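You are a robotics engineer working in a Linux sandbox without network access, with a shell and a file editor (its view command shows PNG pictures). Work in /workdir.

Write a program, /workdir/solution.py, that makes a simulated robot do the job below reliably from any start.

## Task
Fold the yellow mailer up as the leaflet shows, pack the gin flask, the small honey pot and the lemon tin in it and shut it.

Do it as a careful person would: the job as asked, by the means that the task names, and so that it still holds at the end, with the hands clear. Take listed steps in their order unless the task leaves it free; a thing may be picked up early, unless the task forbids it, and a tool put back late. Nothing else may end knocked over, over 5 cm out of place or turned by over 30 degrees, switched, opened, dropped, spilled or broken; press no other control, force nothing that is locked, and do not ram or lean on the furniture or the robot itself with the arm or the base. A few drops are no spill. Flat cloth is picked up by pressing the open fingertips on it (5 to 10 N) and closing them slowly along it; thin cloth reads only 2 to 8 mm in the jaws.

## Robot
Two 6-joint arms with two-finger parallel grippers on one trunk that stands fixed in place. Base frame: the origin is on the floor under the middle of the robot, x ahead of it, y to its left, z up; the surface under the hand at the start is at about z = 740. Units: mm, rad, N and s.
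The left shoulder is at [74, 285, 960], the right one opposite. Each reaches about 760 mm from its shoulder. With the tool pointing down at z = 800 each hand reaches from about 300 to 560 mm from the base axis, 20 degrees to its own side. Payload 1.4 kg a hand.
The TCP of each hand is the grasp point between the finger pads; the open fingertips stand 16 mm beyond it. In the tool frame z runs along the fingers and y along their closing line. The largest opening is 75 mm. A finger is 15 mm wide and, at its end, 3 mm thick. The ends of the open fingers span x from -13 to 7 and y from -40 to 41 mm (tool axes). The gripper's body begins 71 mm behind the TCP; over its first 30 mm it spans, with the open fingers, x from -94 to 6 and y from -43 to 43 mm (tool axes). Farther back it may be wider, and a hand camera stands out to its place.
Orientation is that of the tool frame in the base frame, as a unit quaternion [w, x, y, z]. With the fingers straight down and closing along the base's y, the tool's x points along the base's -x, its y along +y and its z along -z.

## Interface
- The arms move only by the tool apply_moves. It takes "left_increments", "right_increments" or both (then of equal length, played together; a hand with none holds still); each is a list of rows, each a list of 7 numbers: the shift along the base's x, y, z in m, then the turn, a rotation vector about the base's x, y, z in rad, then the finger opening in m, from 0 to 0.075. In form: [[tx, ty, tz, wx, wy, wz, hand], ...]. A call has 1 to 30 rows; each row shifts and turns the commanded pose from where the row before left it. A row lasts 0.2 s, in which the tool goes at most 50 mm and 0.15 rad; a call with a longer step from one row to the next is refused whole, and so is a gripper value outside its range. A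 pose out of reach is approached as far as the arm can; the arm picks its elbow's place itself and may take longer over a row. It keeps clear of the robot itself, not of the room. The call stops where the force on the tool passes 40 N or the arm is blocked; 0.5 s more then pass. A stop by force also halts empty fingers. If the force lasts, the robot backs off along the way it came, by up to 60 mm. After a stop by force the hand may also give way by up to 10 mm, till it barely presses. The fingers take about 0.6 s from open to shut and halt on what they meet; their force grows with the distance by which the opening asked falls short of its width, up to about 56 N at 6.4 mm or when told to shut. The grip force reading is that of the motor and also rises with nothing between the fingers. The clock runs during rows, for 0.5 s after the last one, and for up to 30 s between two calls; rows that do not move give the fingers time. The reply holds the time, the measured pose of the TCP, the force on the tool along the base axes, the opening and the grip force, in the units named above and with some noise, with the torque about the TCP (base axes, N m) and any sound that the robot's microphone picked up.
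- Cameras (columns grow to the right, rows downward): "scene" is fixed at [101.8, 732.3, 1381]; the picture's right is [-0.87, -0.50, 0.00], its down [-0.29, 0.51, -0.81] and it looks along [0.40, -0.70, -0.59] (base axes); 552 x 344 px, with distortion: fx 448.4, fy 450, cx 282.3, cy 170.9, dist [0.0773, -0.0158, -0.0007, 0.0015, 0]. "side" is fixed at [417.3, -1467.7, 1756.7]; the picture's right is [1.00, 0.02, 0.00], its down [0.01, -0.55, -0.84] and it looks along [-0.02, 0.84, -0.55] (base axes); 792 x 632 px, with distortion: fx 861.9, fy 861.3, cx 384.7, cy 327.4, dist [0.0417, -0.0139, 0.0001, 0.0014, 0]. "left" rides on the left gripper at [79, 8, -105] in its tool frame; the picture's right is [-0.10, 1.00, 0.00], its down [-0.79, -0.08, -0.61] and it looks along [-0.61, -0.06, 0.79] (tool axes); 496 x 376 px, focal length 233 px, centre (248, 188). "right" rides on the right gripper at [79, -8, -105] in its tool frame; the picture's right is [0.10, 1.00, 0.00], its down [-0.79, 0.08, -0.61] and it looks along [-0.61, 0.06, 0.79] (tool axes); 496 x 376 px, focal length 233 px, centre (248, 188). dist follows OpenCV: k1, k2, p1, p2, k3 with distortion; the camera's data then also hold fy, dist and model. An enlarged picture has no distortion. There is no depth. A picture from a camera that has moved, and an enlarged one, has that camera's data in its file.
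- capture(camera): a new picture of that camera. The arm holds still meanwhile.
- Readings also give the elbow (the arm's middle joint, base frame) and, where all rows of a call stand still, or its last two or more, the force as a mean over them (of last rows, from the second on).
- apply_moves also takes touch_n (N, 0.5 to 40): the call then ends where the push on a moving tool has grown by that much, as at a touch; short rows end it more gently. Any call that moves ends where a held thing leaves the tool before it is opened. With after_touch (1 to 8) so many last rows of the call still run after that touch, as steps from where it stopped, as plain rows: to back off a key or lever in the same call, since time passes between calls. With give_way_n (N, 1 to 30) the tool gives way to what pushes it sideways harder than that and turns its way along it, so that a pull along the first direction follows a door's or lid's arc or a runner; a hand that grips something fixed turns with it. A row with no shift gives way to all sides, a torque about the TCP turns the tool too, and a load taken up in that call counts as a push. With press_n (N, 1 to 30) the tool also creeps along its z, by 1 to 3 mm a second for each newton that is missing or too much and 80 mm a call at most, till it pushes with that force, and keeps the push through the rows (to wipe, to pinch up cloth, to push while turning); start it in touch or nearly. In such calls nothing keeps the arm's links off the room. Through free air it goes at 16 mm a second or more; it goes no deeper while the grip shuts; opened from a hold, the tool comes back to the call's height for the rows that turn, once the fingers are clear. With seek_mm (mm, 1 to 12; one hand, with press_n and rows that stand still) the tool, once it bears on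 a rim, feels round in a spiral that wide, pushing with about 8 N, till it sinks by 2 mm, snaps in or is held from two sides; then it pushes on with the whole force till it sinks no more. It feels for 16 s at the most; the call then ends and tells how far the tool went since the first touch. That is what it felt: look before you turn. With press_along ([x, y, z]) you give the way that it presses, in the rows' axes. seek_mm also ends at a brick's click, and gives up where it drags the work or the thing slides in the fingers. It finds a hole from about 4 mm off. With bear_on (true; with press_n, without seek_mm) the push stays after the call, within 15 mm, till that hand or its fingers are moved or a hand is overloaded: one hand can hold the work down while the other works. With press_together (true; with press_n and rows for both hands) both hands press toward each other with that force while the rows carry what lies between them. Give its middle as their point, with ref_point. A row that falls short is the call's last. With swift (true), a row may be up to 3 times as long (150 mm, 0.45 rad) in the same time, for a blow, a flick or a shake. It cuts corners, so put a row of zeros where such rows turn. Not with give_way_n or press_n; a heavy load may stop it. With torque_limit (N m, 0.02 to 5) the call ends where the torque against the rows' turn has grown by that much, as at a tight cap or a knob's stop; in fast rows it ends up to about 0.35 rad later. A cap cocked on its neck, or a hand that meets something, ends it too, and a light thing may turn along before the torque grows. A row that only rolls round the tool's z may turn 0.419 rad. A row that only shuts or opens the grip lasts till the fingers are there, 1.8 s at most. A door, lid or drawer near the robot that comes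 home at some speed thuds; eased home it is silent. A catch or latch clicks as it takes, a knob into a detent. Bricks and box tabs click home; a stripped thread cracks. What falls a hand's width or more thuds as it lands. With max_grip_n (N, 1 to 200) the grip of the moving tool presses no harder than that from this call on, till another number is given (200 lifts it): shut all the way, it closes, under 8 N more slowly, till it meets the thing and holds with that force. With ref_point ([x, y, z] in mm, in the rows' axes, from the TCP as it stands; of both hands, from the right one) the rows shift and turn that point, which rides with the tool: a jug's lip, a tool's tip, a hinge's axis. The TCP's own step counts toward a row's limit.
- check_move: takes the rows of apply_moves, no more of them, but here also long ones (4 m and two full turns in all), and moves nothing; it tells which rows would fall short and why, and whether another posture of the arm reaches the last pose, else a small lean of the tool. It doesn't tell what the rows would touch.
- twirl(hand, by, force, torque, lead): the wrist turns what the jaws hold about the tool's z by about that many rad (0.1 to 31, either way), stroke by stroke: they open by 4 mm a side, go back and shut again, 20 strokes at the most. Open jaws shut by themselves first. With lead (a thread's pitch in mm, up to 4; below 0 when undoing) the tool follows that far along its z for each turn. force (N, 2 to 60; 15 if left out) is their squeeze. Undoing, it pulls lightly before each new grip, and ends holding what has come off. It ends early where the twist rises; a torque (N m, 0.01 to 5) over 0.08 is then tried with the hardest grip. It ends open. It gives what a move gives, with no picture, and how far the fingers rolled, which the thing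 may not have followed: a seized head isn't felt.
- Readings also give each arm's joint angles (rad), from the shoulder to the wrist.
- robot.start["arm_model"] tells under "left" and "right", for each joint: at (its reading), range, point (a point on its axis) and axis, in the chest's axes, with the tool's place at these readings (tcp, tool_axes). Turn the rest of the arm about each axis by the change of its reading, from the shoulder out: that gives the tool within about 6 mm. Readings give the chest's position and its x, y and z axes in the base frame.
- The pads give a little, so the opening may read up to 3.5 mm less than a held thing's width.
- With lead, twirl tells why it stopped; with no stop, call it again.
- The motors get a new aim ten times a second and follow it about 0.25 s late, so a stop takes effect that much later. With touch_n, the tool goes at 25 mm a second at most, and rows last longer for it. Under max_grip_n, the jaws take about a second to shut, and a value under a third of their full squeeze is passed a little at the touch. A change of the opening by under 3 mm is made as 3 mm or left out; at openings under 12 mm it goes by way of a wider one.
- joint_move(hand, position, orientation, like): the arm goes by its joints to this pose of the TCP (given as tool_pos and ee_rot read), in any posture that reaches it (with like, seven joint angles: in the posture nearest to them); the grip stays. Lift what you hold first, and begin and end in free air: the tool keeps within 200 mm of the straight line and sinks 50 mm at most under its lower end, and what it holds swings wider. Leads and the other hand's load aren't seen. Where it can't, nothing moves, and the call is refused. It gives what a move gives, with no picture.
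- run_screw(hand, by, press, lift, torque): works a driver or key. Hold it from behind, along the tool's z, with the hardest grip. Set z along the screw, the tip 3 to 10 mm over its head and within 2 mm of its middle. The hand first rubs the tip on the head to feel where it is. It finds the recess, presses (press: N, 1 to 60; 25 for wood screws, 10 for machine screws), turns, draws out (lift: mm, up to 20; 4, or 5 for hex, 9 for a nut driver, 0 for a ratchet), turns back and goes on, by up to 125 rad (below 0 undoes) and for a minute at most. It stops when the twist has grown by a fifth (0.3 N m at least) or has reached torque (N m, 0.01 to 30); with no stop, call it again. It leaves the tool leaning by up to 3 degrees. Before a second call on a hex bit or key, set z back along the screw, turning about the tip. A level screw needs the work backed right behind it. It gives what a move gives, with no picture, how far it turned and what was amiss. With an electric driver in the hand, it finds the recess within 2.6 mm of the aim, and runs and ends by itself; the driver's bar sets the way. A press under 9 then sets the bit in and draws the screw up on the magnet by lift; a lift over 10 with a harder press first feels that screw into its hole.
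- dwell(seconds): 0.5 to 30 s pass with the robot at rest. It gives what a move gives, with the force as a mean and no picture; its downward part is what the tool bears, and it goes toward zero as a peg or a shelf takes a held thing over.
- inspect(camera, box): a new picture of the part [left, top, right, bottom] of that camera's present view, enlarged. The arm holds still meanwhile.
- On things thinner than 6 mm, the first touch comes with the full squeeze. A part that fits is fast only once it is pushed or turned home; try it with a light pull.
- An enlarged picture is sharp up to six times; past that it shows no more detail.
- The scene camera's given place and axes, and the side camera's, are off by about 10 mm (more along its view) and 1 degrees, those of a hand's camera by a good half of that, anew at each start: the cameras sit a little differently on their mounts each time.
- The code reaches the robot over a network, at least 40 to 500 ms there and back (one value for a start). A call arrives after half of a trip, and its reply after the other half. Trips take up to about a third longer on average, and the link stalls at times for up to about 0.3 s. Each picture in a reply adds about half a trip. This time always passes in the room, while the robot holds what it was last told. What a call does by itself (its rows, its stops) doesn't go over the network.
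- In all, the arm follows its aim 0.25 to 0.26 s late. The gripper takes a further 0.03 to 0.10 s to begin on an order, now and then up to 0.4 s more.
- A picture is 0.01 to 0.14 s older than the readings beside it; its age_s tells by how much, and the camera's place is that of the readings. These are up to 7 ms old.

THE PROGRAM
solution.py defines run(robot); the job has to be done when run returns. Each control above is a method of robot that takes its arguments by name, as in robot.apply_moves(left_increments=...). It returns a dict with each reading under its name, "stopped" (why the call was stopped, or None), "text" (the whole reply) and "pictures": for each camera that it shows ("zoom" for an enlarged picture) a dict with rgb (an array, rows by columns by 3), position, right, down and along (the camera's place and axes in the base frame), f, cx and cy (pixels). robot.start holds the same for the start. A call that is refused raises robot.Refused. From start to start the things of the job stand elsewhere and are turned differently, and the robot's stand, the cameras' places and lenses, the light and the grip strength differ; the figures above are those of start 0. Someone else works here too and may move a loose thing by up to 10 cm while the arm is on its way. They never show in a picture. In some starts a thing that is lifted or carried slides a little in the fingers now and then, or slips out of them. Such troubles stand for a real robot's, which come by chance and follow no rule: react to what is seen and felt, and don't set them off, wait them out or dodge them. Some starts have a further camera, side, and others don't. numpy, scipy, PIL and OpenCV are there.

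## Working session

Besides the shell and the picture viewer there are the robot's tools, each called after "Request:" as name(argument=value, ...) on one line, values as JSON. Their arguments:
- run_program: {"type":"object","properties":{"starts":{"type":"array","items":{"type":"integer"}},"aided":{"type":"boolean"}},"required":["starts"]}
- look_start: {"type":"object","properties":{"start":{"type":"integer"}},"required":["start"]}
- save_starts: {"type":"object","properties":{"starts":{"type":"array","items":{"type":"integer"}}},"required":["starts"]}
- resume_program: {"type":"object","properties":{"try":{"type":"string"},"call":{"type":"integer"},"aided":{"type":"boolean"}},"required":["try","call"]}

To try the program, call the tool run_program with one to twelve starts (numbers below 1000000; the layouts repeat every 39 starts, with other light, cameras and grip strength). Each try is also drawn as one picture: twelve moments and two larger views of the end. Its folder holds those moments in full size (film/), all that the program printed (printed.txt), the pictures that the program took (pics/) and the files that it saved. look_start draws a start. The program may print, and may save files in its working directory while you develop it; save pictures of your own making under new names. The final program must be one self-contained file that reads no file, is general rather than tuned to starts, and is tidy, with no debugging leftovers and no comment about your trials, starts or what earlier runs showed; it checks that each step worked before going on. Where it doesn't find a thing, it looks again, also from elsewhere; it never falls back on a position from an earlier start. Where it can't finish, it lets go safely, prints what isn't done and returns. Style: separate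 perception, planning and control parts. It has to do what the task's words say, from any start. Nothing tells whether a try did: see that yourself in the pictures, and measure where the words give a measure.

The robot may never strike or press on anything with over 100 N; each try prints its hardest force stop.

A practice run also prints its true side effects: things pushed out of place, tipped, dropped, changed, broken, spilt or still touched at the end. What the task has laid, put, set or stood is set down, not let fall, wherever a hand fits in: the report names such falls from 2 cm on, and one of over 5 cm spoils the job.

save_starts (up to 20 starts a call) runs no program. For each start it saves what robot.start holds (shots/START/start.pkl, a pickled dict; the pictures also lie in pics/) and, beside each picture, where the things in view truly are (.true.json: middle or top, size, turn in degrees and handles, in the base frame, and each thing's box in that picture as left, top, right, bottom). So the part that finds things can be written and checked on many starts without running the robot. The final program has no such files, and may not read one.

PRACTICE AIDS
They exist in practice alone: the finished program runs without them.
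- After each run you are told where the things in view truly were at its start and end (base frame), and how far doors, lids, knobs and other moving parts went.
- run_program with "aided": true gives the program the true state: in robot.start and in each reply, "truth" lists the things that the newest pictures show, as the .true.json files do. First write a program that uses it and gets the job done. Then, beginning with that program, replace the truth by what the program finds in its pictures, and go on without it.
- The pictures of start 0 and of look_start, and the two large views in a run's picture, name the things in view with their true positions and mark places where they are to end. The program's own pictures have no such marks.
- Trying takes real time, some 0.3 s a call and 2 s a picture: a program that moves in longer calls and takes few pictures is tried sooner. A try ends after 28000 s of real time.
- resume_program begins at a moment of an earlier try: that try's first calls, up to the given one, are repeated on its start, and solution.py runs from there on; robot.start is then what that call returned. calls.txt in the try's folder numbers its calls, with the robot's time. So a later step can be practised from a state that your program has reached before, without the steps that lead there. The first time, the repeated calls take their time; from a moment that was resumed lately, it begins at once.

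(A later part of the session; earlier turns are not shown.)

View /workdir/v/a.png

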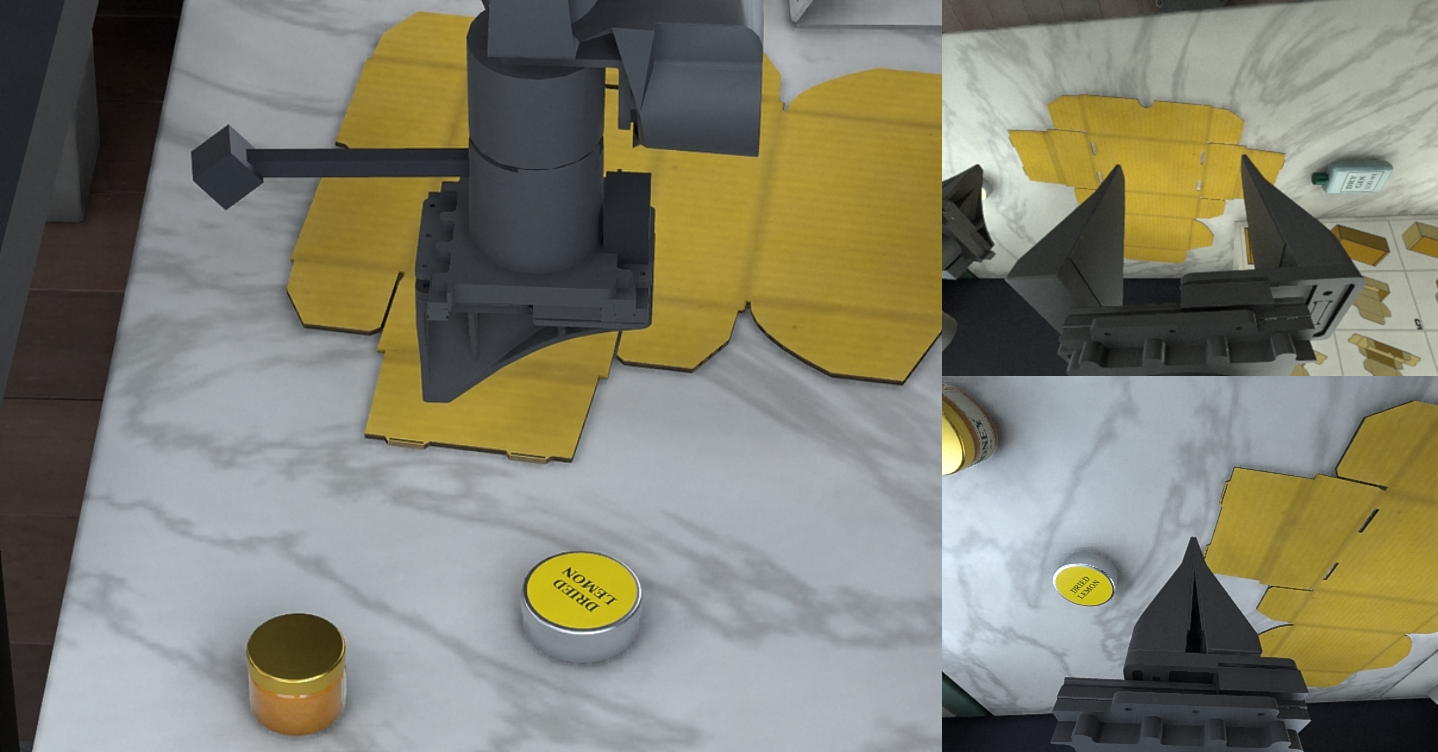

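```bash
mkdir -p /workdir/dev; cd /workdir; cat > dev/base.py <<'E'
import numpy as np, cv2, pickle, time, os, json
from scipy.spatial.transform import Rotation as Rot
np.set_printoptions(precision=1,suppress=True,linewidth=200)
def unit(v): v=np.asarray(v,float); return v/np.linalg.norm(v)
def rv(v): return Rot.from_rotvec(v).as_matrix()
def Rz(d): return rv([0,0,np.radians(d)])
def quatR(q): return Rot.from_quat([q[1],q[2],q[3],q[0]]).as_matrix()
DOWN=np.diag([-1.,1,-1])
def frame(z,x):
    z=unit(z); x=np.asarray(x,float); x=unit(x-z*(x@z)); return np.column_stack([x,np.cross(z,x),z])
def proj(p,P):
    d=np.asarray(P,float)-p['position']; w=d@p['along']; x=d@p['right']/w; y=d@p['down']/w
    if 'dist' in p:
        k1,k2,p1,p2,k3=p['dist']; r2=x*x+y*y; f=1+k1*r2+k2*r2*r2
        x,y=x*f+2*p1*x*y+p2*(r2+2*x*x),y*f+p1*(r2+2*y*y)+2*p2*x*y
    return np.stack([x*p['f']+p['cx'],y*p.get('fy',p['f'])+p['cy']],-1)
def loadpic(path):
    p=json.load(open(path[:-4]+'.json'))
    for k in ['position','right','down','along']: p[k]=np.array(p[k])
    p['rgb']=cv2.imread(path)[:,:,::-1].copy(); return p
class Bot:
    def __init__(s,robot):
        s.robot=robot; s.r=robot.start; s.f=open('log.txt','w')
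        s.cmd={h:[s.pos(h),s.rot(h),s.r[h+'_width']] for h in ['left','right']}
        s.hist=[]; s.n=0
    def log(s,*a): print(*a,file=s.f,flush=True)
    def pos(s,h): return np.array(s.r[h+'_tool_pos'],float)
    def rot(s,h): return quatR(s.r[h+'_ee_rot'])
    def force(s,h): return np.array(s.r[h+'_contact_force'],float)
    def go(s,left=None,right=None,step=25,turn=0.12,n=1,**kw):
        tg={h:t for h,t in [('left',left),('right',right)] if t is not None}
        N=n; rows={}
        for h,t in tg.items():
            c=s.cmd[h]; t=tg[h]=[c[i] if i>=len(t) or t[i] is None else (np.array(t[i],float) if i<2 else t[i]) for i in range(3)]
            w=Rot.from_matrix(t[1]@c[1].T).as_rotvec(); d=t[0]-c[0]
            N=max(N,int(np.ceil(np.linalg.norm(d)/step)),int(np.ceil(np.linalg.norm(w)/turn))); rows[h]=(d,w,t[2])
        for k in range(0,N,30):
            m=min(30,N-k)
            s.r=s.robot.apply_moves(**{h+'_increments':[[*(d/N/1000),*(w/N),g/1000]]*m for h,(d,w,g) in rows.items()},**kw); s.n+=1
            if s.r['stopped']: s.log('STOP',s.r['stopped']); break
        for h,t in tg.items():
            s.cmd[h]=t if not s.r['stopped'] else [s.pos(h),s.rot(h),t[2]]
        s.hist.append(({h:list(c) for h,c in s.cmd.items()},{k:v for k,v in s.r.items() if k not in('pictures','text')}))
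        if 'click' in s.r['text'] or 'sound' in s.r['text']: s.log('SOUND',[l for l in s.r['text'].split('\n') if 'click' in l or 'sound' in l])
        return s.r
    def zoom(s,cam,P,half):
        p=s.robot.start['pictures'][cam] if cam in('scene','side') else None
        c=proj(p,P); h=half*p['f']/((np.array(P)-p['position'])@p['along']); a=p['rgb'].shape[1]/p['rgb'].shape[0]
        s.r=s.robot.inspect(camera=cam,box=[float(x) for x in(c[0]-h*a,c[1]-h,c[0]+h*a,c[1]+h)]); s.n+=1
        return s.r['pictures']['zoom']
    def cap(s,cam):
        s.r=s.robot.capture(camera=cam); s.n+=1; return s.r['pictures'][cam]
    def save(s): pickle.dump(s.hist,open('hist.pkl','wb'))
E
cat > solution.py <<'E'
import sys; sys.path.insert(0,'/workdir/dev')
from base import *
def run(robot):
    b=Bot(robot)
    b.go(left=[[300,330,1000],None,0],right=[[330,-420,900],None,0])
    for P in [[400,-60,741]]: b.zoom('side',P,190)
    for P in [[330,-170,741],[380,-240,741],[480,-190,741],[590,-170,741],[330,-50,741]]: b.zoom('side',P,60)
    side=robot.start['pictures']['side']
    P=np.array([380,-380,900.])
    v=unit(P+[0,0,50]-side['position'])
    z=np.array([0,v[2],-v[1]])
    for x,g in [([-1,0,0],0),(-v,0),(-v,75)]:
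        b.go(right=[P,frame(z,x),g]); b.go(right=[P],n=3)
        b.log(b.pos('right'),b.r['right_ee_rot'],b.r['right_joint angles'])
        b.zoom('side',P-z*70,130); b.zoom('side',P-z*20,50)
E
```

```text
(no output)
```

Request:
run_program(starts=[0])

```text
start 0: the program ran to its end; ended at 15 s after 19 calls; force stops 0; side effects: none; picture: runs/005_start0/film.png
truly, at the start (base frame, mm): yellow mailer middle [398.0, -63.0, 741.0], turned -98.0 degrees; gin flask middle [425.0, 259.0, 751.0], turned 180.0 degrees; yellow mailer inside top [402.0, -63.0, 743.0], turned -98.0 degrees; small honey pot middle [303.0, -439.0, 756.0], turned 156.0 degrees; lemon tin middle [421.0, -387.0, 749.0], turned 136.0 degrees; yellow mailer left front ear middle [334.0, 62.0, 741.0], turned to -0.0 degrees (shut 90.0, open 0.0); yellow mailer front wall middle [317.0, -50.0, 741.0], turned to 0.0 degrees (shut 90.0, open 0.0); yellow mailer left outer wall middle [416.0, 59.0, 741.0], turned to -0.0 degrees (shut 90.0, open 0.0); yellow mailer left wall top middle [421.0, 91.0, 741.0], turned to 0.0 degrees (shut 90.0, open 0.0); yellow mailer right inner wall middle [371.0, -247.0, 741.0], turned to 0.0 degrees (shut 90.0, open 0.0); yellow mailer right wall top middle [376.0, -216.0, 741.0], turned to 0.0 degrees (shut 90.0, open 0.0); yellow mailer right front ear middle [301.0, -163.0, 741.0], turned to -0.0 degrees (shut 90.0, open 0.0); yellow mailer right outer wall middle [381.0, -184.0, 741.0], turned to -0.0 degrees (shut 90.0, open 0.0); yellow mailer left inner wall middle [426.0, 122.0, 741.0], turned to 0.0 degrees (shut 90.0, open 0.0); yellow mailer left back ear middle [496.0, 38.0, 741.0], turned to 0.0 degrees (shut 90.0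, open 0.0); yellow mailer right back ear middle [463.0, -187.0, 741.0], turned to 0.0 degrees (shut 90.0, open 0.0)
truly, at the end (base frame, mm): yellow mailer middle [398.0, -63.0, 741.0], turned -98.0 degrees; gin flask middle [425.0, 259.0, 751.0], turned 180.0 degrees; yellow mailer inside top [402.0, -63.0, 743.0], turned -98.0 degrees; small honey pot middle [303.0, -439.0, 756.0], turned 156.0 degrees; lemon tin middle [421.0, -387.0, 749.0], turned 136.0 degrees; yellow mailer right inner wall middle [371.0, -247.0, 741.0], turned to 0.0 degrees (shut 90.0, open 0.0); yellow mailer right wall top middle [376.0, -216.0, 741.0], turned to 0.0 degrees (shut 90.0, open 0.0); yellow mailer right outer wall middle [381.0, -184.0, 741.0], turned to -0.0 degrees (shut 90.0, open 0.0); yellow mailer right back ear middle [463.0, -187.0, 741.0], turned to 0.0 degrees (shut 90.0, open 0.0); yellow mailer right front ear middle [301.0, -163.0, 741.0], turned to -0.0 degrees (shut 90.0, open 0.0); yellow mailer right lid wing middle [547.0, -189.0, 741.0], turned to 0.0 degrees (shut 90.0, open 0.0); yellow mailer left inner wall middle [426.0, 122.0, 741.0], turned to 0.0 degrees (shut 90.0, open 0.0); yellow mailer back wall middle [481.0, -75.0, 741.0], turned to -0.0 degrees (shut 90.0, open 0.0); box leaflet middle [621.0, 297.0, 873.0], turned -89.0 degrees; yellow mailer front wall middle [317.0, -50.0, 741.0], turned to 0.0 degrees (shut 90.0, open 0.0); yellow mailer left wall top middle [421.0, 91.0, 741.0], turned to 0.0 degrees (shut 90.0, open 0.0)
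truly, parts that move: yellow mailer left front ear turns from 90 (shut) to 0 (open) degrees: -0 at the start, -0 to -0 on the way, -0 at the end; yellow mailer front wall turns from 90 (shut) to 0 (open) degrees: 0 at the start, 0 to 0 on the way, 0 at the end; yellow mailer left outer wall turns from 90 (shut) to 0 (open) degrees: -0 at the start, -0 to -0 on the way, -0 at the end; yellow mailer left wall top turns from 90 (shut) to 0 (open) degrees: 0 at the start, 0 to 0 on the way, 0 at the end; yellow mailer right inner wall turns from 90 (shut) to 0 (open) degrees: 0 at the start, 0 to 0 on the way, 0 at the end; yellow mailer right wall top turns from 90 (shut) to 0 (open) degrees: 0 at the start, 0 to 0 on the way, 0 at the end; yellow mailer right front ear turns from 90 (shut) to 0 (open) degrees: -0 at the start, -0 to -0 on the way, -0 at the end; yellow mailer right outer wall turns from 90 (shut) to 0 (open) degrees: -0 at the start, -0 to -0 on the way, -0 at the end
```

```bash
cd /workdir; cat runs/005_start0/log.txt; python3 -c "
import cv2,numpy as np,glob
fs=sorted(glob.glob('runs/005_start0/pics/*zoom.png'));print(fs)
ims=[cv2.resize((255*(cv2.imread(f)/255.)**0.6).astype('u1'),(640,511)) for f in fs[6:]]
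cv2.imwrite('v/a.png',np.vstack([np.hstack(ims[0::2]),np.hstack(ims[1::2])]))"
```

```text
[ 377.7 -379.7  901.2] [0.003, 0.001, 0.951, -0.309] [0.049, 0.422, 0.0, 1.756, 0.993, 2.197, 0.061]
[ 379.4 -380.6  898.2] [0.228, 0.678, -0.665, 0.216] [0.166, 0.375, 0.0, 1.962, 0.939, 2.197, -1.379]
[ 378.7 -380.8  898.5] [0.228, 0.679, -0.664, 0.216] [0.168, 0.37, 0.0, 1.969, 0.937, 2.197, -1.382]
['runs/005_start0/pics/002_zoom.png', 'runs/005_start0/pics/003_zoom.png', 'runs/005_start0/pics/004_zoom.png', 'runs/005_start0/pics/005_zoom.png', 'runs/005_start0/pics/006_zoom.png', 'runs/005_start0/pics/007_zoom.png', 'runs/005_start0/pics/011_zoom.png', 'runs/005_start0/pics/012_zoom.png', 'runs/005_start0/pics/016_zoom.png', 'runs/005_start0/pics/017_zoom.png', 'runs/005_start0/pics/020_zoom.png', 'runs/005_start0/pics/021_zoom.png']
```

View /workdir/v/a.png

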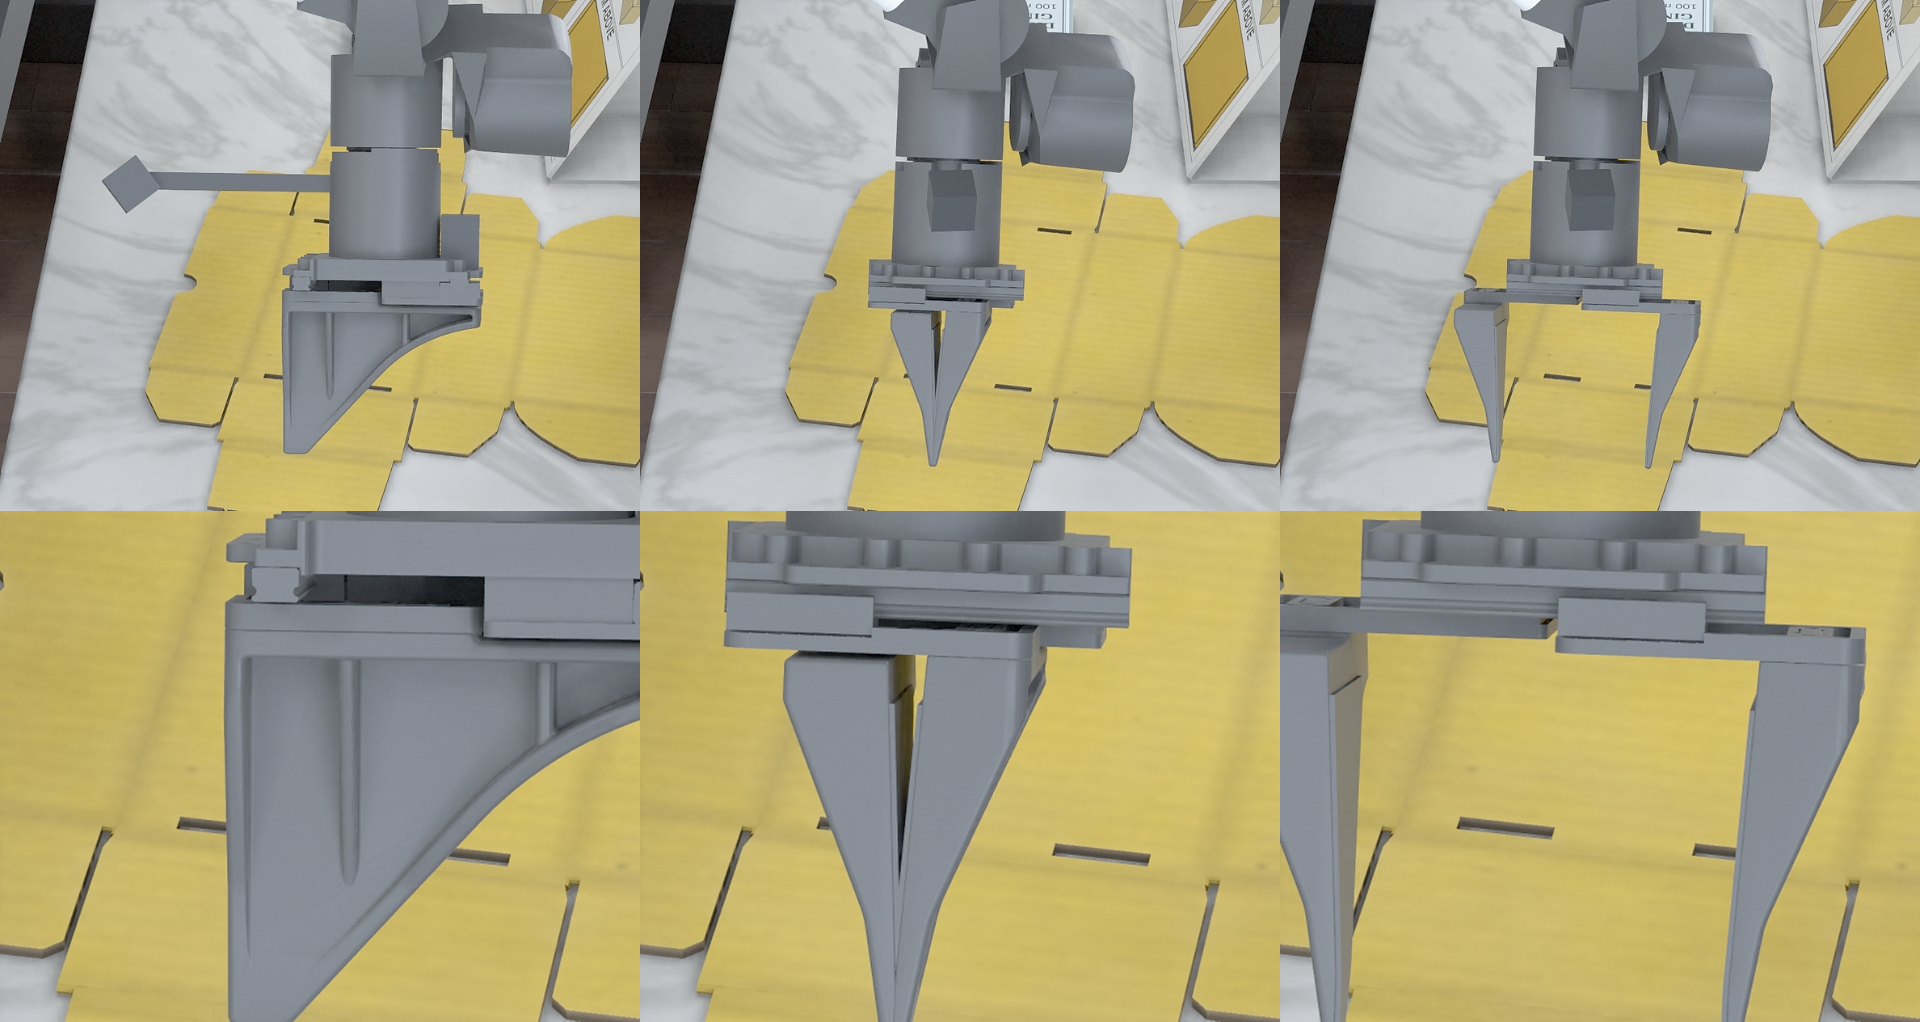

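```bash
cd /workdir; cat > /tmp/a.py <<'E'
import sys; sys.path.insert(0,'dev')
from base import *
p=loadpic('runs/005_start0/pics/002_zoom.png')
yaw=-98.4;R=Rz(yaw);c=np.array([398.3,-62.6,743])
s=3
X,Y=np.meshgrid(np.arange(-240,240,1/s),np.arange(290,-130,-1/s))
P=np.stack([X,Y,0*X],-1)@R.T+c
uv=proj(p,P).astype('f4')
im=cv2.remap(p['rgb'][:,:,::-1].copy(),uv[...,0],uv[...,1],cv2.INTER_CUBIC)
for x in range(-240,240,20): cv2.putText(im,str(x),((x+240)*s,12),0,0.4,(0,0,255)); cv2.line(im,((x+240)*s,0),((x+240)*s,20),(0,0,255))
for y in range(-120,290,20): cv2.putText(im,str(y),(0,(290-y)*s),0,0.4,(0,0,255))
cv2.imwrite('v/a.png',im)
E
python3 /tmp/a.py
```

```text
(no output)
```

View /workdir/v/a.png

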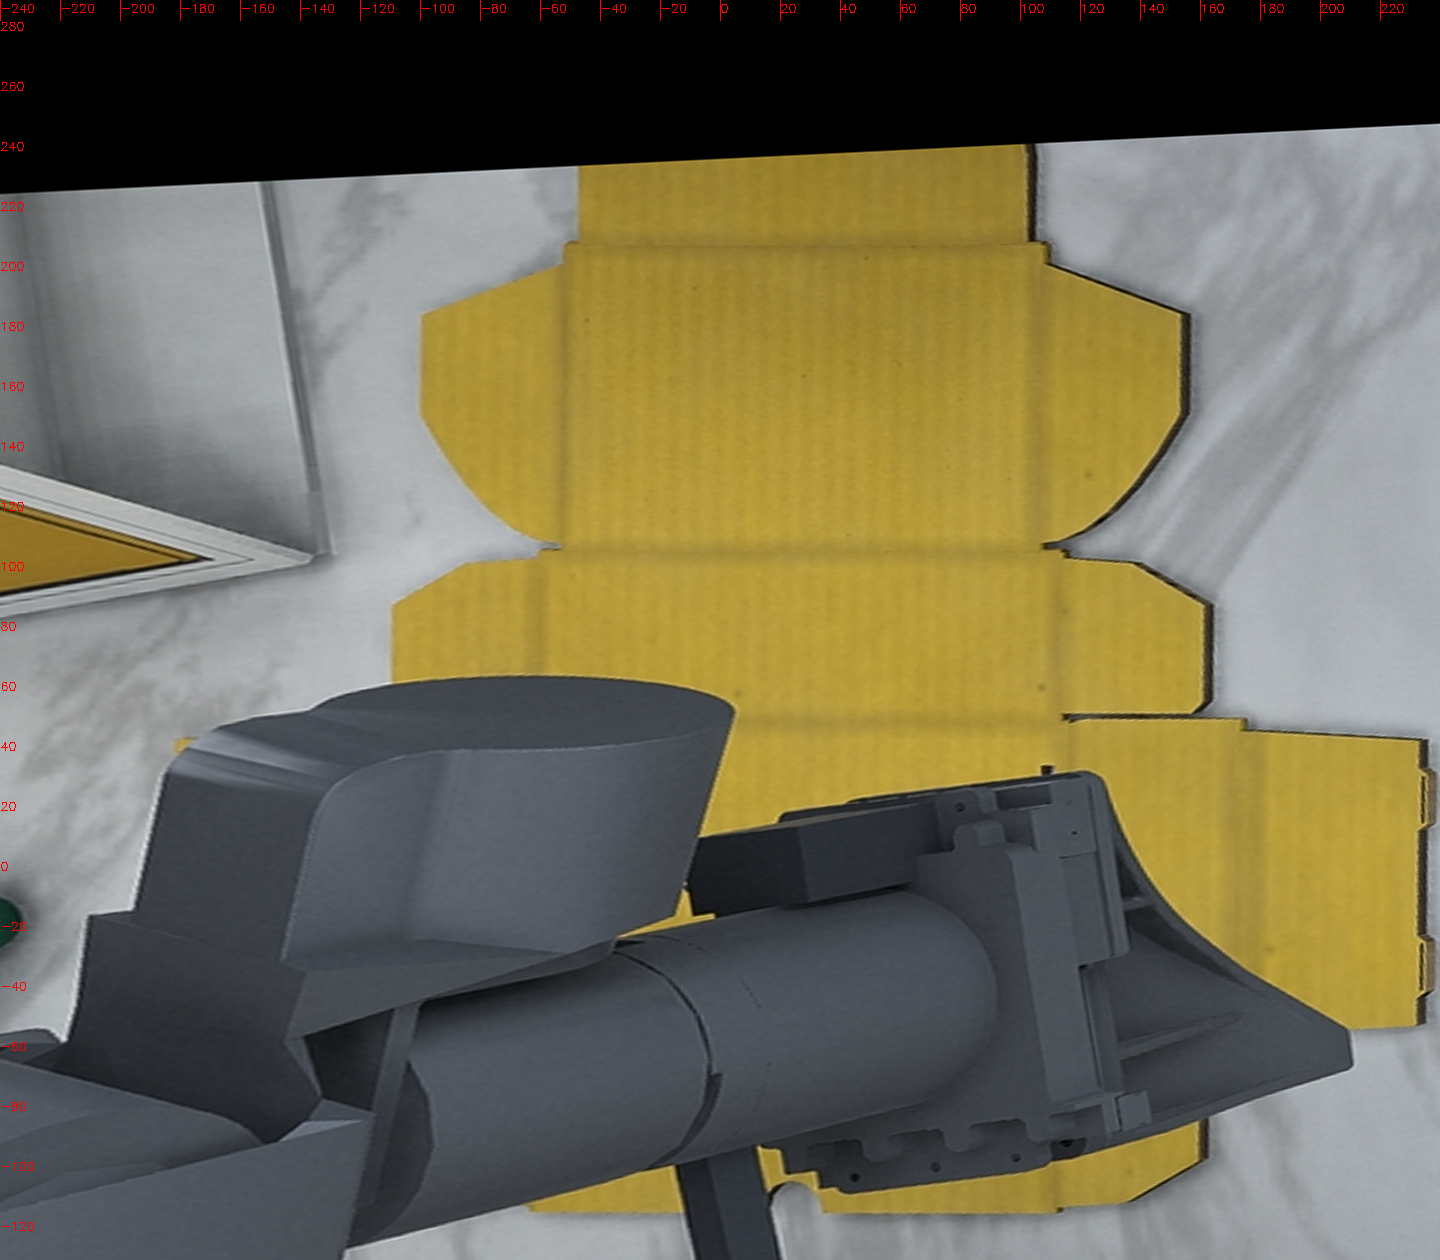

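```bash
cd /workdir; cat >> dev/base.py <<'E'
class Arm:
    def __init__(s,m,chest=(0,0,960)):
        I=[0,1,3,4,5,6]; s.I=I
        s.at=np.array(m['at'])[I]; s.lim=np.array(m['range'])[I]; s.pt=np.array(m['point'])[I]+chest
        s.ax=np.array(m['axis'])[I]; s.ax/=np.linalg.norm(s.ax,axis=1)[:,None]
        s.tcp=np.array(m['tcp'])+chest; u,_,v=np.linalg.svd(np.array(m['tool_axes']).T); s.R0=u@v
    def fk(s,q,full=False):
        R=np.eye(3); t=np.zeros(3); P=[];A=[]
        for i in range(6):
            P.append(R@s.pt[i]+t); A.append(R@s.ax[i])
            a=s.ax[i]; th=q[i]-s.at[i]; K=np.array([[0,-a[2],a[1]],[a[2],0,-a[0]],[-a[1],a[0],0]])
            r=np.eye(3)+np.sin(th)*K+(1-np.cos(th))*K@K
            t=t+R@(s.pt[i]-r@s.pt[i]); R=R@r
        p=R@s.tcp+t
        if full: return p,R@s.R0,np.array(P),np.array(A)
        return p,R@s.R0
    def jac(s,q):
        p,R,P,A=s.fk(q,True); return np.vstack([np.cross(A,p-P).T,A.T])
    def ik(s,p,R,q=None,it=40):
        q=s.at.copy() if q is None else np.array(q,float)
        for _ in range(it):
            p0,R0,P,A=s.fk(q,True); e=np.r_[(p-p0)/200,Rot.from_matrix(R@R0.T).as_rotvec()]
            if np.abs(e).max()<2e-4: break
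            J=np.vstack([np.cross(A,p0-P).T/200,A.T])
            d=np.linalg.solve(J.T@J+1e-3*np.eye(6),J.T@e); d*=min(1,0.5/np.abs(d).max())
            q=np.clip(q+d,s.lim[:,0],s.lim[:,1])
        return q,np.abs(e).max()
def q6(r,h): return np.array(r[h+'_joint angles'])[[0,1,3,4,5,6]]
def tool(yaw=0,pitch=0,roll=0):
    """yaw about z; pitch>0: fingers point away from the camera side (forward); roll>0: fingers point left"""
    return Rz(yaw)@rv([0,-np.radians(pitch),0])@rv([np.radians(roll),0,0])@DOWN
E
cat > solution.py <<'E'
import sys; sys.path.insert(0,'/workdir/dev')
from base import *
def run(robot):
    b=Bot(robot)
    park={'left':[[250,330,1050],DOWN,0],'right':[[200,-420,1050],DOWN,0]}
    b.go(**park)
    b.zoom('side',[470,-70,741],200)
    for P in [[330,-170,741],[380,-240,741],[480,-190,741],[600,-170,741],[330,-50,741]]: b.zoom('side',P,60)
    rng=np.random.default_rng(0); data=[]
    for h,sg in [('right',-1),('left',1)]:
        arm=Arm(robot.start['arm_model'][h]); k=0
        while k<16:
            P=np.array([rng.uniform(320,480),-60+sg*rng.uniform(-60,120),rng.uniform(800,900)])
            R=tool(-sg*rng.uniform(-20,100),rng.uniform(-35,35),rng.uniform(-30,30))
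            q,e=arm.ik(P,R,q6(b.r,h))
            if e>1e-3 or (np.minimum(q-arm.lim[:,0],arm.lim[:,1]-q)<0.15).any(): continue
            k+=1
            b.go(**{h:[P,R,0]}); b.go(**{h:[]},n=2)
            p=b.cap(h); data.append((h,P,R,b.r))
        b.go(**{h:park[h]})
    pickle.dump((robot.start,data),open('data.pkl','wb'))
E
```

```text
(no output)
```

Request:
run_program(starts=[0], aided=true)

```text
start 0: the program crashed; ended at 4 s after 7 calls; force stops 0; side effects: none; picture: runs/006_start0/film.png
truly, at the start (base frame, mm): yellow mailer middle [398.0, -63.0, 741.0], turned -98.0 degrees; gin flask middle [425.0, 259.0, 751.0], turned 180.0 degrees; yellow mailer inside top [402.0, -63.0, 743.0], turned -98.0 degrees; small honey pot middle [303.0, -439.0, 756.0], turned 156.0 degrees; lemon tin middle [421.0, -387.0, 749.0], turned 136.0 degrees; yellow mailer left front ear middle [334.0, 62.0, 741.0], turned to -0.0 degrees (shut 90.0, open 0.0); yellow mailer front wall middle [317.0, -50.0, 741.0], turned to 0.0 degrees (shut 90.0, open 0.0); yellow mailer left outer wall middle [416.0, 59.0, 741.0], turned to -0.0 degrees (shut 90.0, open 0.0); yellow mailer left wall top middle [421.0, 91.0, 741.0], turned to 0.0 degrees (shut 90.0, open 0.0); yellow mailer right inner wall middle [371.0, -247.0, 741.0], turned to 0.0 degrees (shut 90.0, open 0.0); yellow mailer right wall top middle [376.0, -216.0, 741.0], turned to 0.0 degrees (shut 90.0, open 0.0); yellow mailer right front ear middle [301.0, -163.0, 741.0], turned to -0.0 degrees (shut 90.0, open 0.0); yellow mailer right outer wall middle [381.0, -184.0, 741.0], turned to -0.0 degrees (shut 90.0, open 0.0); yellow mailer left inner wall middle [426.0, 122.0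, 741.0], turned to 0.0 degrees (shut 90.0, open 0.0); yellow mailer left back ear middle [496.0, 38.0, 741.0], turned to 0.0 degrees (shut 90.0, open 0.0); yellow mailer right back ear middle [463.0, -187.0, 741.0], turned to 0.0 degrees (shut 90.0, open 0.0)
truly, at the end (base frame, mm): yellow mailer middle [398.0, -63.0, 741.0], turned -98.0 degrees; gin flask middle [425.0, 259.0, 751.0], turned 180.0 degrees; yellow mailer inside top [402.0, -63.0, 743.0], turned -98.0 degrees; small honey pot middle [303.0, -439.0, 756.0], turned 156.0 degrees; lemon tin middle [421.0, -387.0, 749.0], turned 136.0 degrees; yellow mailer left front ear middle [334.0, 62.0, 741.0], turned to -0.0 degrees (shut 90.0, open 0.0); yellow mailer right inner wall middle [371.0, -247.0, 741.0], turned to 0.0 degrees (shut 90.0, open 0.0); yellow mailer left inner wall middle [426.0, 122.0, 741.0], turned to 0.0 degrees (shut 90.0, open 0.0); yellow mailer right wall top middle [376.0, -216.0, 741.0], turned to 0.0 degrees (shut 90.0, open 0.0); yellow mailer left wall top middle [421.0, 91.0, 741.0], turned to 0.0 degrees (shut 90.0, open 0.0); yellow mailer right front ear middle [301.0, -163.0, 741.0], turned to -0.0 degrees (shut 90.0, open 0.0); yellow mailer left outer wall middle [416.0, 59.0, 741.0], turned to -0.0 degrees (shut 90.0, open 0.0); yellow mailer right outer wall middle [381.0, -184.0, 741.0], turned to -0.0 degrees (shut 90.0, open 0.0); yellow mailer front wall middle [317.0, -50.0, 741.0], turned to 0.0 degrees (shut 90.0, open 0.0); yellow mailer right back ear middle [463.0, -187.0, 741.0], turned to 0.0 degrees (shut 90.0, open 0.0); box leaflet middle [621.0, 297.0, 873.0], turned -89.0 degrees
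truly, parts that move: yellow mailer left front ear turns from 90 (shut) to 0 (open) degrees: -0 at the start, -0 to -0 on the way, -0 at the end; yellow mailer front wall turns from 90 (shut) to 0 (open) degrees: 0 at the start, 0 to 0 on the way, 0 at the end; yellow mailer left outer wall turns from 90 (shut) to 0 (open) degrees: -0 at the start, -0 to -0 on the way, -0 at the end; yellow mailer left wall top turns from 90 (shut) to 0 (open) degrees: 0 at the start, 0 to 0 on the way, 0 at the end; yellow mailer right inner wall turns from 90 (shut) to 0 (open) degrees: 0 at the start, 0 to 0 on the way, 0 at the end; yellow mailer right wall top turns from 90 (shut) to 0 (open) degrees: 0 at the start, 0 to 0 on the way, 0 at the end; yellow mailer right front ear turns from 90 (shut) to 0 (open) degrees: -0 at the start, -0 to -0 on the way, -0 at the end; yellow mailer right outer wall turns from 90 (shut) to 0 (open) degrees: -0 at the start, -0 to -0 on the way, -0 at the end
Traceback (most recent call last):
  File "solution.py", line 15, in run
    q,e=arm.ik(P,R,q6(b.r,h))
                   ~~^^^^^^^
  File "/workdir/dev/base.py", line 81, in q6
    def q6(r,h): return np.array(r[h+'_joint angles'])[[0,1,3,4,5,6]]
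                                 ~^^^^^^^^^^^^^^^^^^^
KeyError: 'right_joint angles'
```

```bash
cd /workdir; python3 - <<'E'
s=open('dev/base.py').read()
s=s.replace("s.r=s.robot.inspect(camera=cam,box=[float(x) for x in(c[0]-h*a,c[1]-h,c[0]+h*a,c[1]+h)]); s.n+=1","s.r={**s.r,**s.robot.inspect(camera=cam,box=[float(x) for x in(c[0]-h*a,c[1]-h,c[0]+h*a,c[1]+h)])}; s.n+=1")
s=s.replace("s.r=s.robot.capture(camera=cam)","s.r={**s.r,**s.robot.capture(camera=cam)}")
open('dev/base.py','w').write(s)
E
```

```text
(no output)
```

Request:
run_program(starts=[0], aided=true)

```text
start 0: the program ran to its end; ended at 131 s after 105 calls; force stops 0; side effects: none; picture: runs/007_start0/film.png
truly, at the start (base frame, mm): yellow mailer middle [398.0, -63.0, 741.0], turned -98.0 degrees; gin flask middle [425.0, 259.0, 751.0], turned 180.0 degrees; yellow mailer inside top [402.0, -63.0, 743.0], turned -98.0 degrees; small honey pot middle [303.0, -439.0, 756.0], turned 156.0 degrees; lemon tin middle [421.0, -387.0, 749.0], turned 136.0 degrees; yellow mailer left front ear middle [334.0, 62.0, 741.0], turned to -0.0 degrees (shut 90.0, open 0.0); yellow mailer front wall middle [317.0, -50.0, 741.0], turned to 0.0 degrees (shut 90.0, open 0.0); yellow mailer left outer wall middle [416.0, 59.0, 741.0], turned to -0.0 degrees (shut 90.0, open 0.0); yellow mailer left wall top middle [421.0, 91.0, 741.0], turned to 0.0 degrees (shut 90.0, open 0.0); yellow mailer right inner wall middle [371.0, -247.0, 741.0], turned to 0.0 degrees (shut 90.0, open 0.0); yellow mailer right wall top middle [376.0, -216.0, 741.0], turned to 0.0 degrees (shut 90.0, open 0.0); yellow mailer right front ear middle [301.0, -163.0, 741.0], turned to -0.0 degrees (shut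 90.0, open 0.0); yellow mailer right outer wall middle [381.0, -184.0, 741.0], turned to -0.0 degrees (shut 90.0, open 0.0); yellow mailer left inner wall middle [426.0, 122.0, 741.0], turned to 0.0 degrees (shut 90.0, open 0.0); yellow mailer left back ear middle [496.0, 38.0, 741.0], turned to 0.0 degrees (shut 90.0, open 0.0); yellow mailer right back ear middle [463.0, -187.0, 741.0], turned to 0.0 degrees (shut 90.0, open 0.0)
truly, at the end (base frame, mm): yellow mailer middle [414.0, -68.0, 742.0], turned -97.0 degrees; gin flask middle [425.0, 259.0, 751.0], turned 180.0 degrees; yellow mailer inside top [418.0, -68.0, 743.0], turned -97.0 degrees; small honey pot middle [303.0, -439.0, 756.0], turned 156.0 degrees; lemon tin middle [421.0, -387.0, 749.0], turned 136.0 degrees; yellow mailer left front ear middle [347.0, 55.0, 742.0], turned to 0.0 degrees (shut 90.0, open 0.0); yellow mailer left inner wall middle [436.0, 117.0, 742.0], turned to -0.0 degrees (shut 90.0, open 0.0); yellow mailer left wall top middle [433.0, 86.0, 742.0], turned to -0.0 degrees (shut 90.0, open 0.0); yellow mailer right inner wall middle [391.0, -253.0, 742.0], turned to -0.0 degrees (shut 90.0, open 0.0); yellow mailer right front ear middle [319.0, -171.0, 742.0], turned to 0.0 degrees (shut 90.0, open 0.0); yellow mailer left outer wall middle [429.0, 54.0, 742.0], turned to 0.1 degrees (shut 90.0, open 0.0); yellow mailer right wall top middle [395.0, -222.0, 742.0], turned to 0.0 degrees (shut 90.0, open 0.0); yellow mailer right outer wall middle [399.0, -190.0, 742.0], turned to 0.1 degrees (shut 90.0, open 0.0); box leaflet middle [621.0, 297.0, 873.0], turned -89.0 degrees; yellow mailer front wall middle [332.0, -58.0, 742.0], turned to 0.3 degrees (shut 90.0, open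 0.0); yellow mailer left back ear middle [509.0, 35.0, 742.0], turned to 0.2 degrees (shut 90.0, open 0.0)
truly, parts that move: yellow mailer left front ear turns from 90 (shut) to 0 (open) degrees: -0 at the start, -0 to -0 on the way, 0 at the end; yellow mailer front wall turns from 90 (shut) to 0 (open) degrees: 0 at the start, 0 to 0.3 on the way, 0.3 at the end; yellow mailer left outer wall turns from 90 (shut) to 0 (open) degrees: -0 at the start, -0 to 0.2 on the way, 0.1 at the end; yellow mailer left wall top turns from 90 (shut) to 0 (open) degrees: 0 at the start, 0 to 0 on the way, -0 at the end; yellow mailer right inner wall turns from 90 (shut) to 0 (open) degrees: 0 at the start, 0 to 0 on the way, -0 at the end; yellow mailer right wall top turns from 90 (shut) to 0 (open) degrees: 0 at the start, 0 to 0 on the way, 0 at the end; yellow mailer right front ear turns from 90 (shut) to 0 (open) degrees: -0 at the start, -0 to -0 on the way, 0 at the end; yellow mailer right outer wall turns from 90 (shut) to 0 (open) degrees: -0 at the start, -0 to 0.1 on the way, 0.1 at the end
```

```bash
cd /workdir; cat > /tmp/a.py <<'E'
import sys; sys.path.insert(0,'dev')
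from base import *
p=loadpic('runs/007_start0/pics/002_zoom.png')
yaw=-98.4;R=Rz(yaw);c=np.array([398.3,-62.6,743])+R@[24,-5,0]
s=3
X,Y=np.meshgrid(np.arange(-240,240,1/s),np.arange(290,-130,-1/s))
P=np.stack([X,Y,0*X],-1)@R.T+c
uv=proj(p,P).astype('f4')
im=cv2.remap(p['rgb'][:,:,::-1].copy(),uv[...,0],uv[...,1],cv2.INTER_CUBIC)
cv2.imwrite('v/a.png',im)
E
python3 /tmp/a.py
```

```text
(no output)
```

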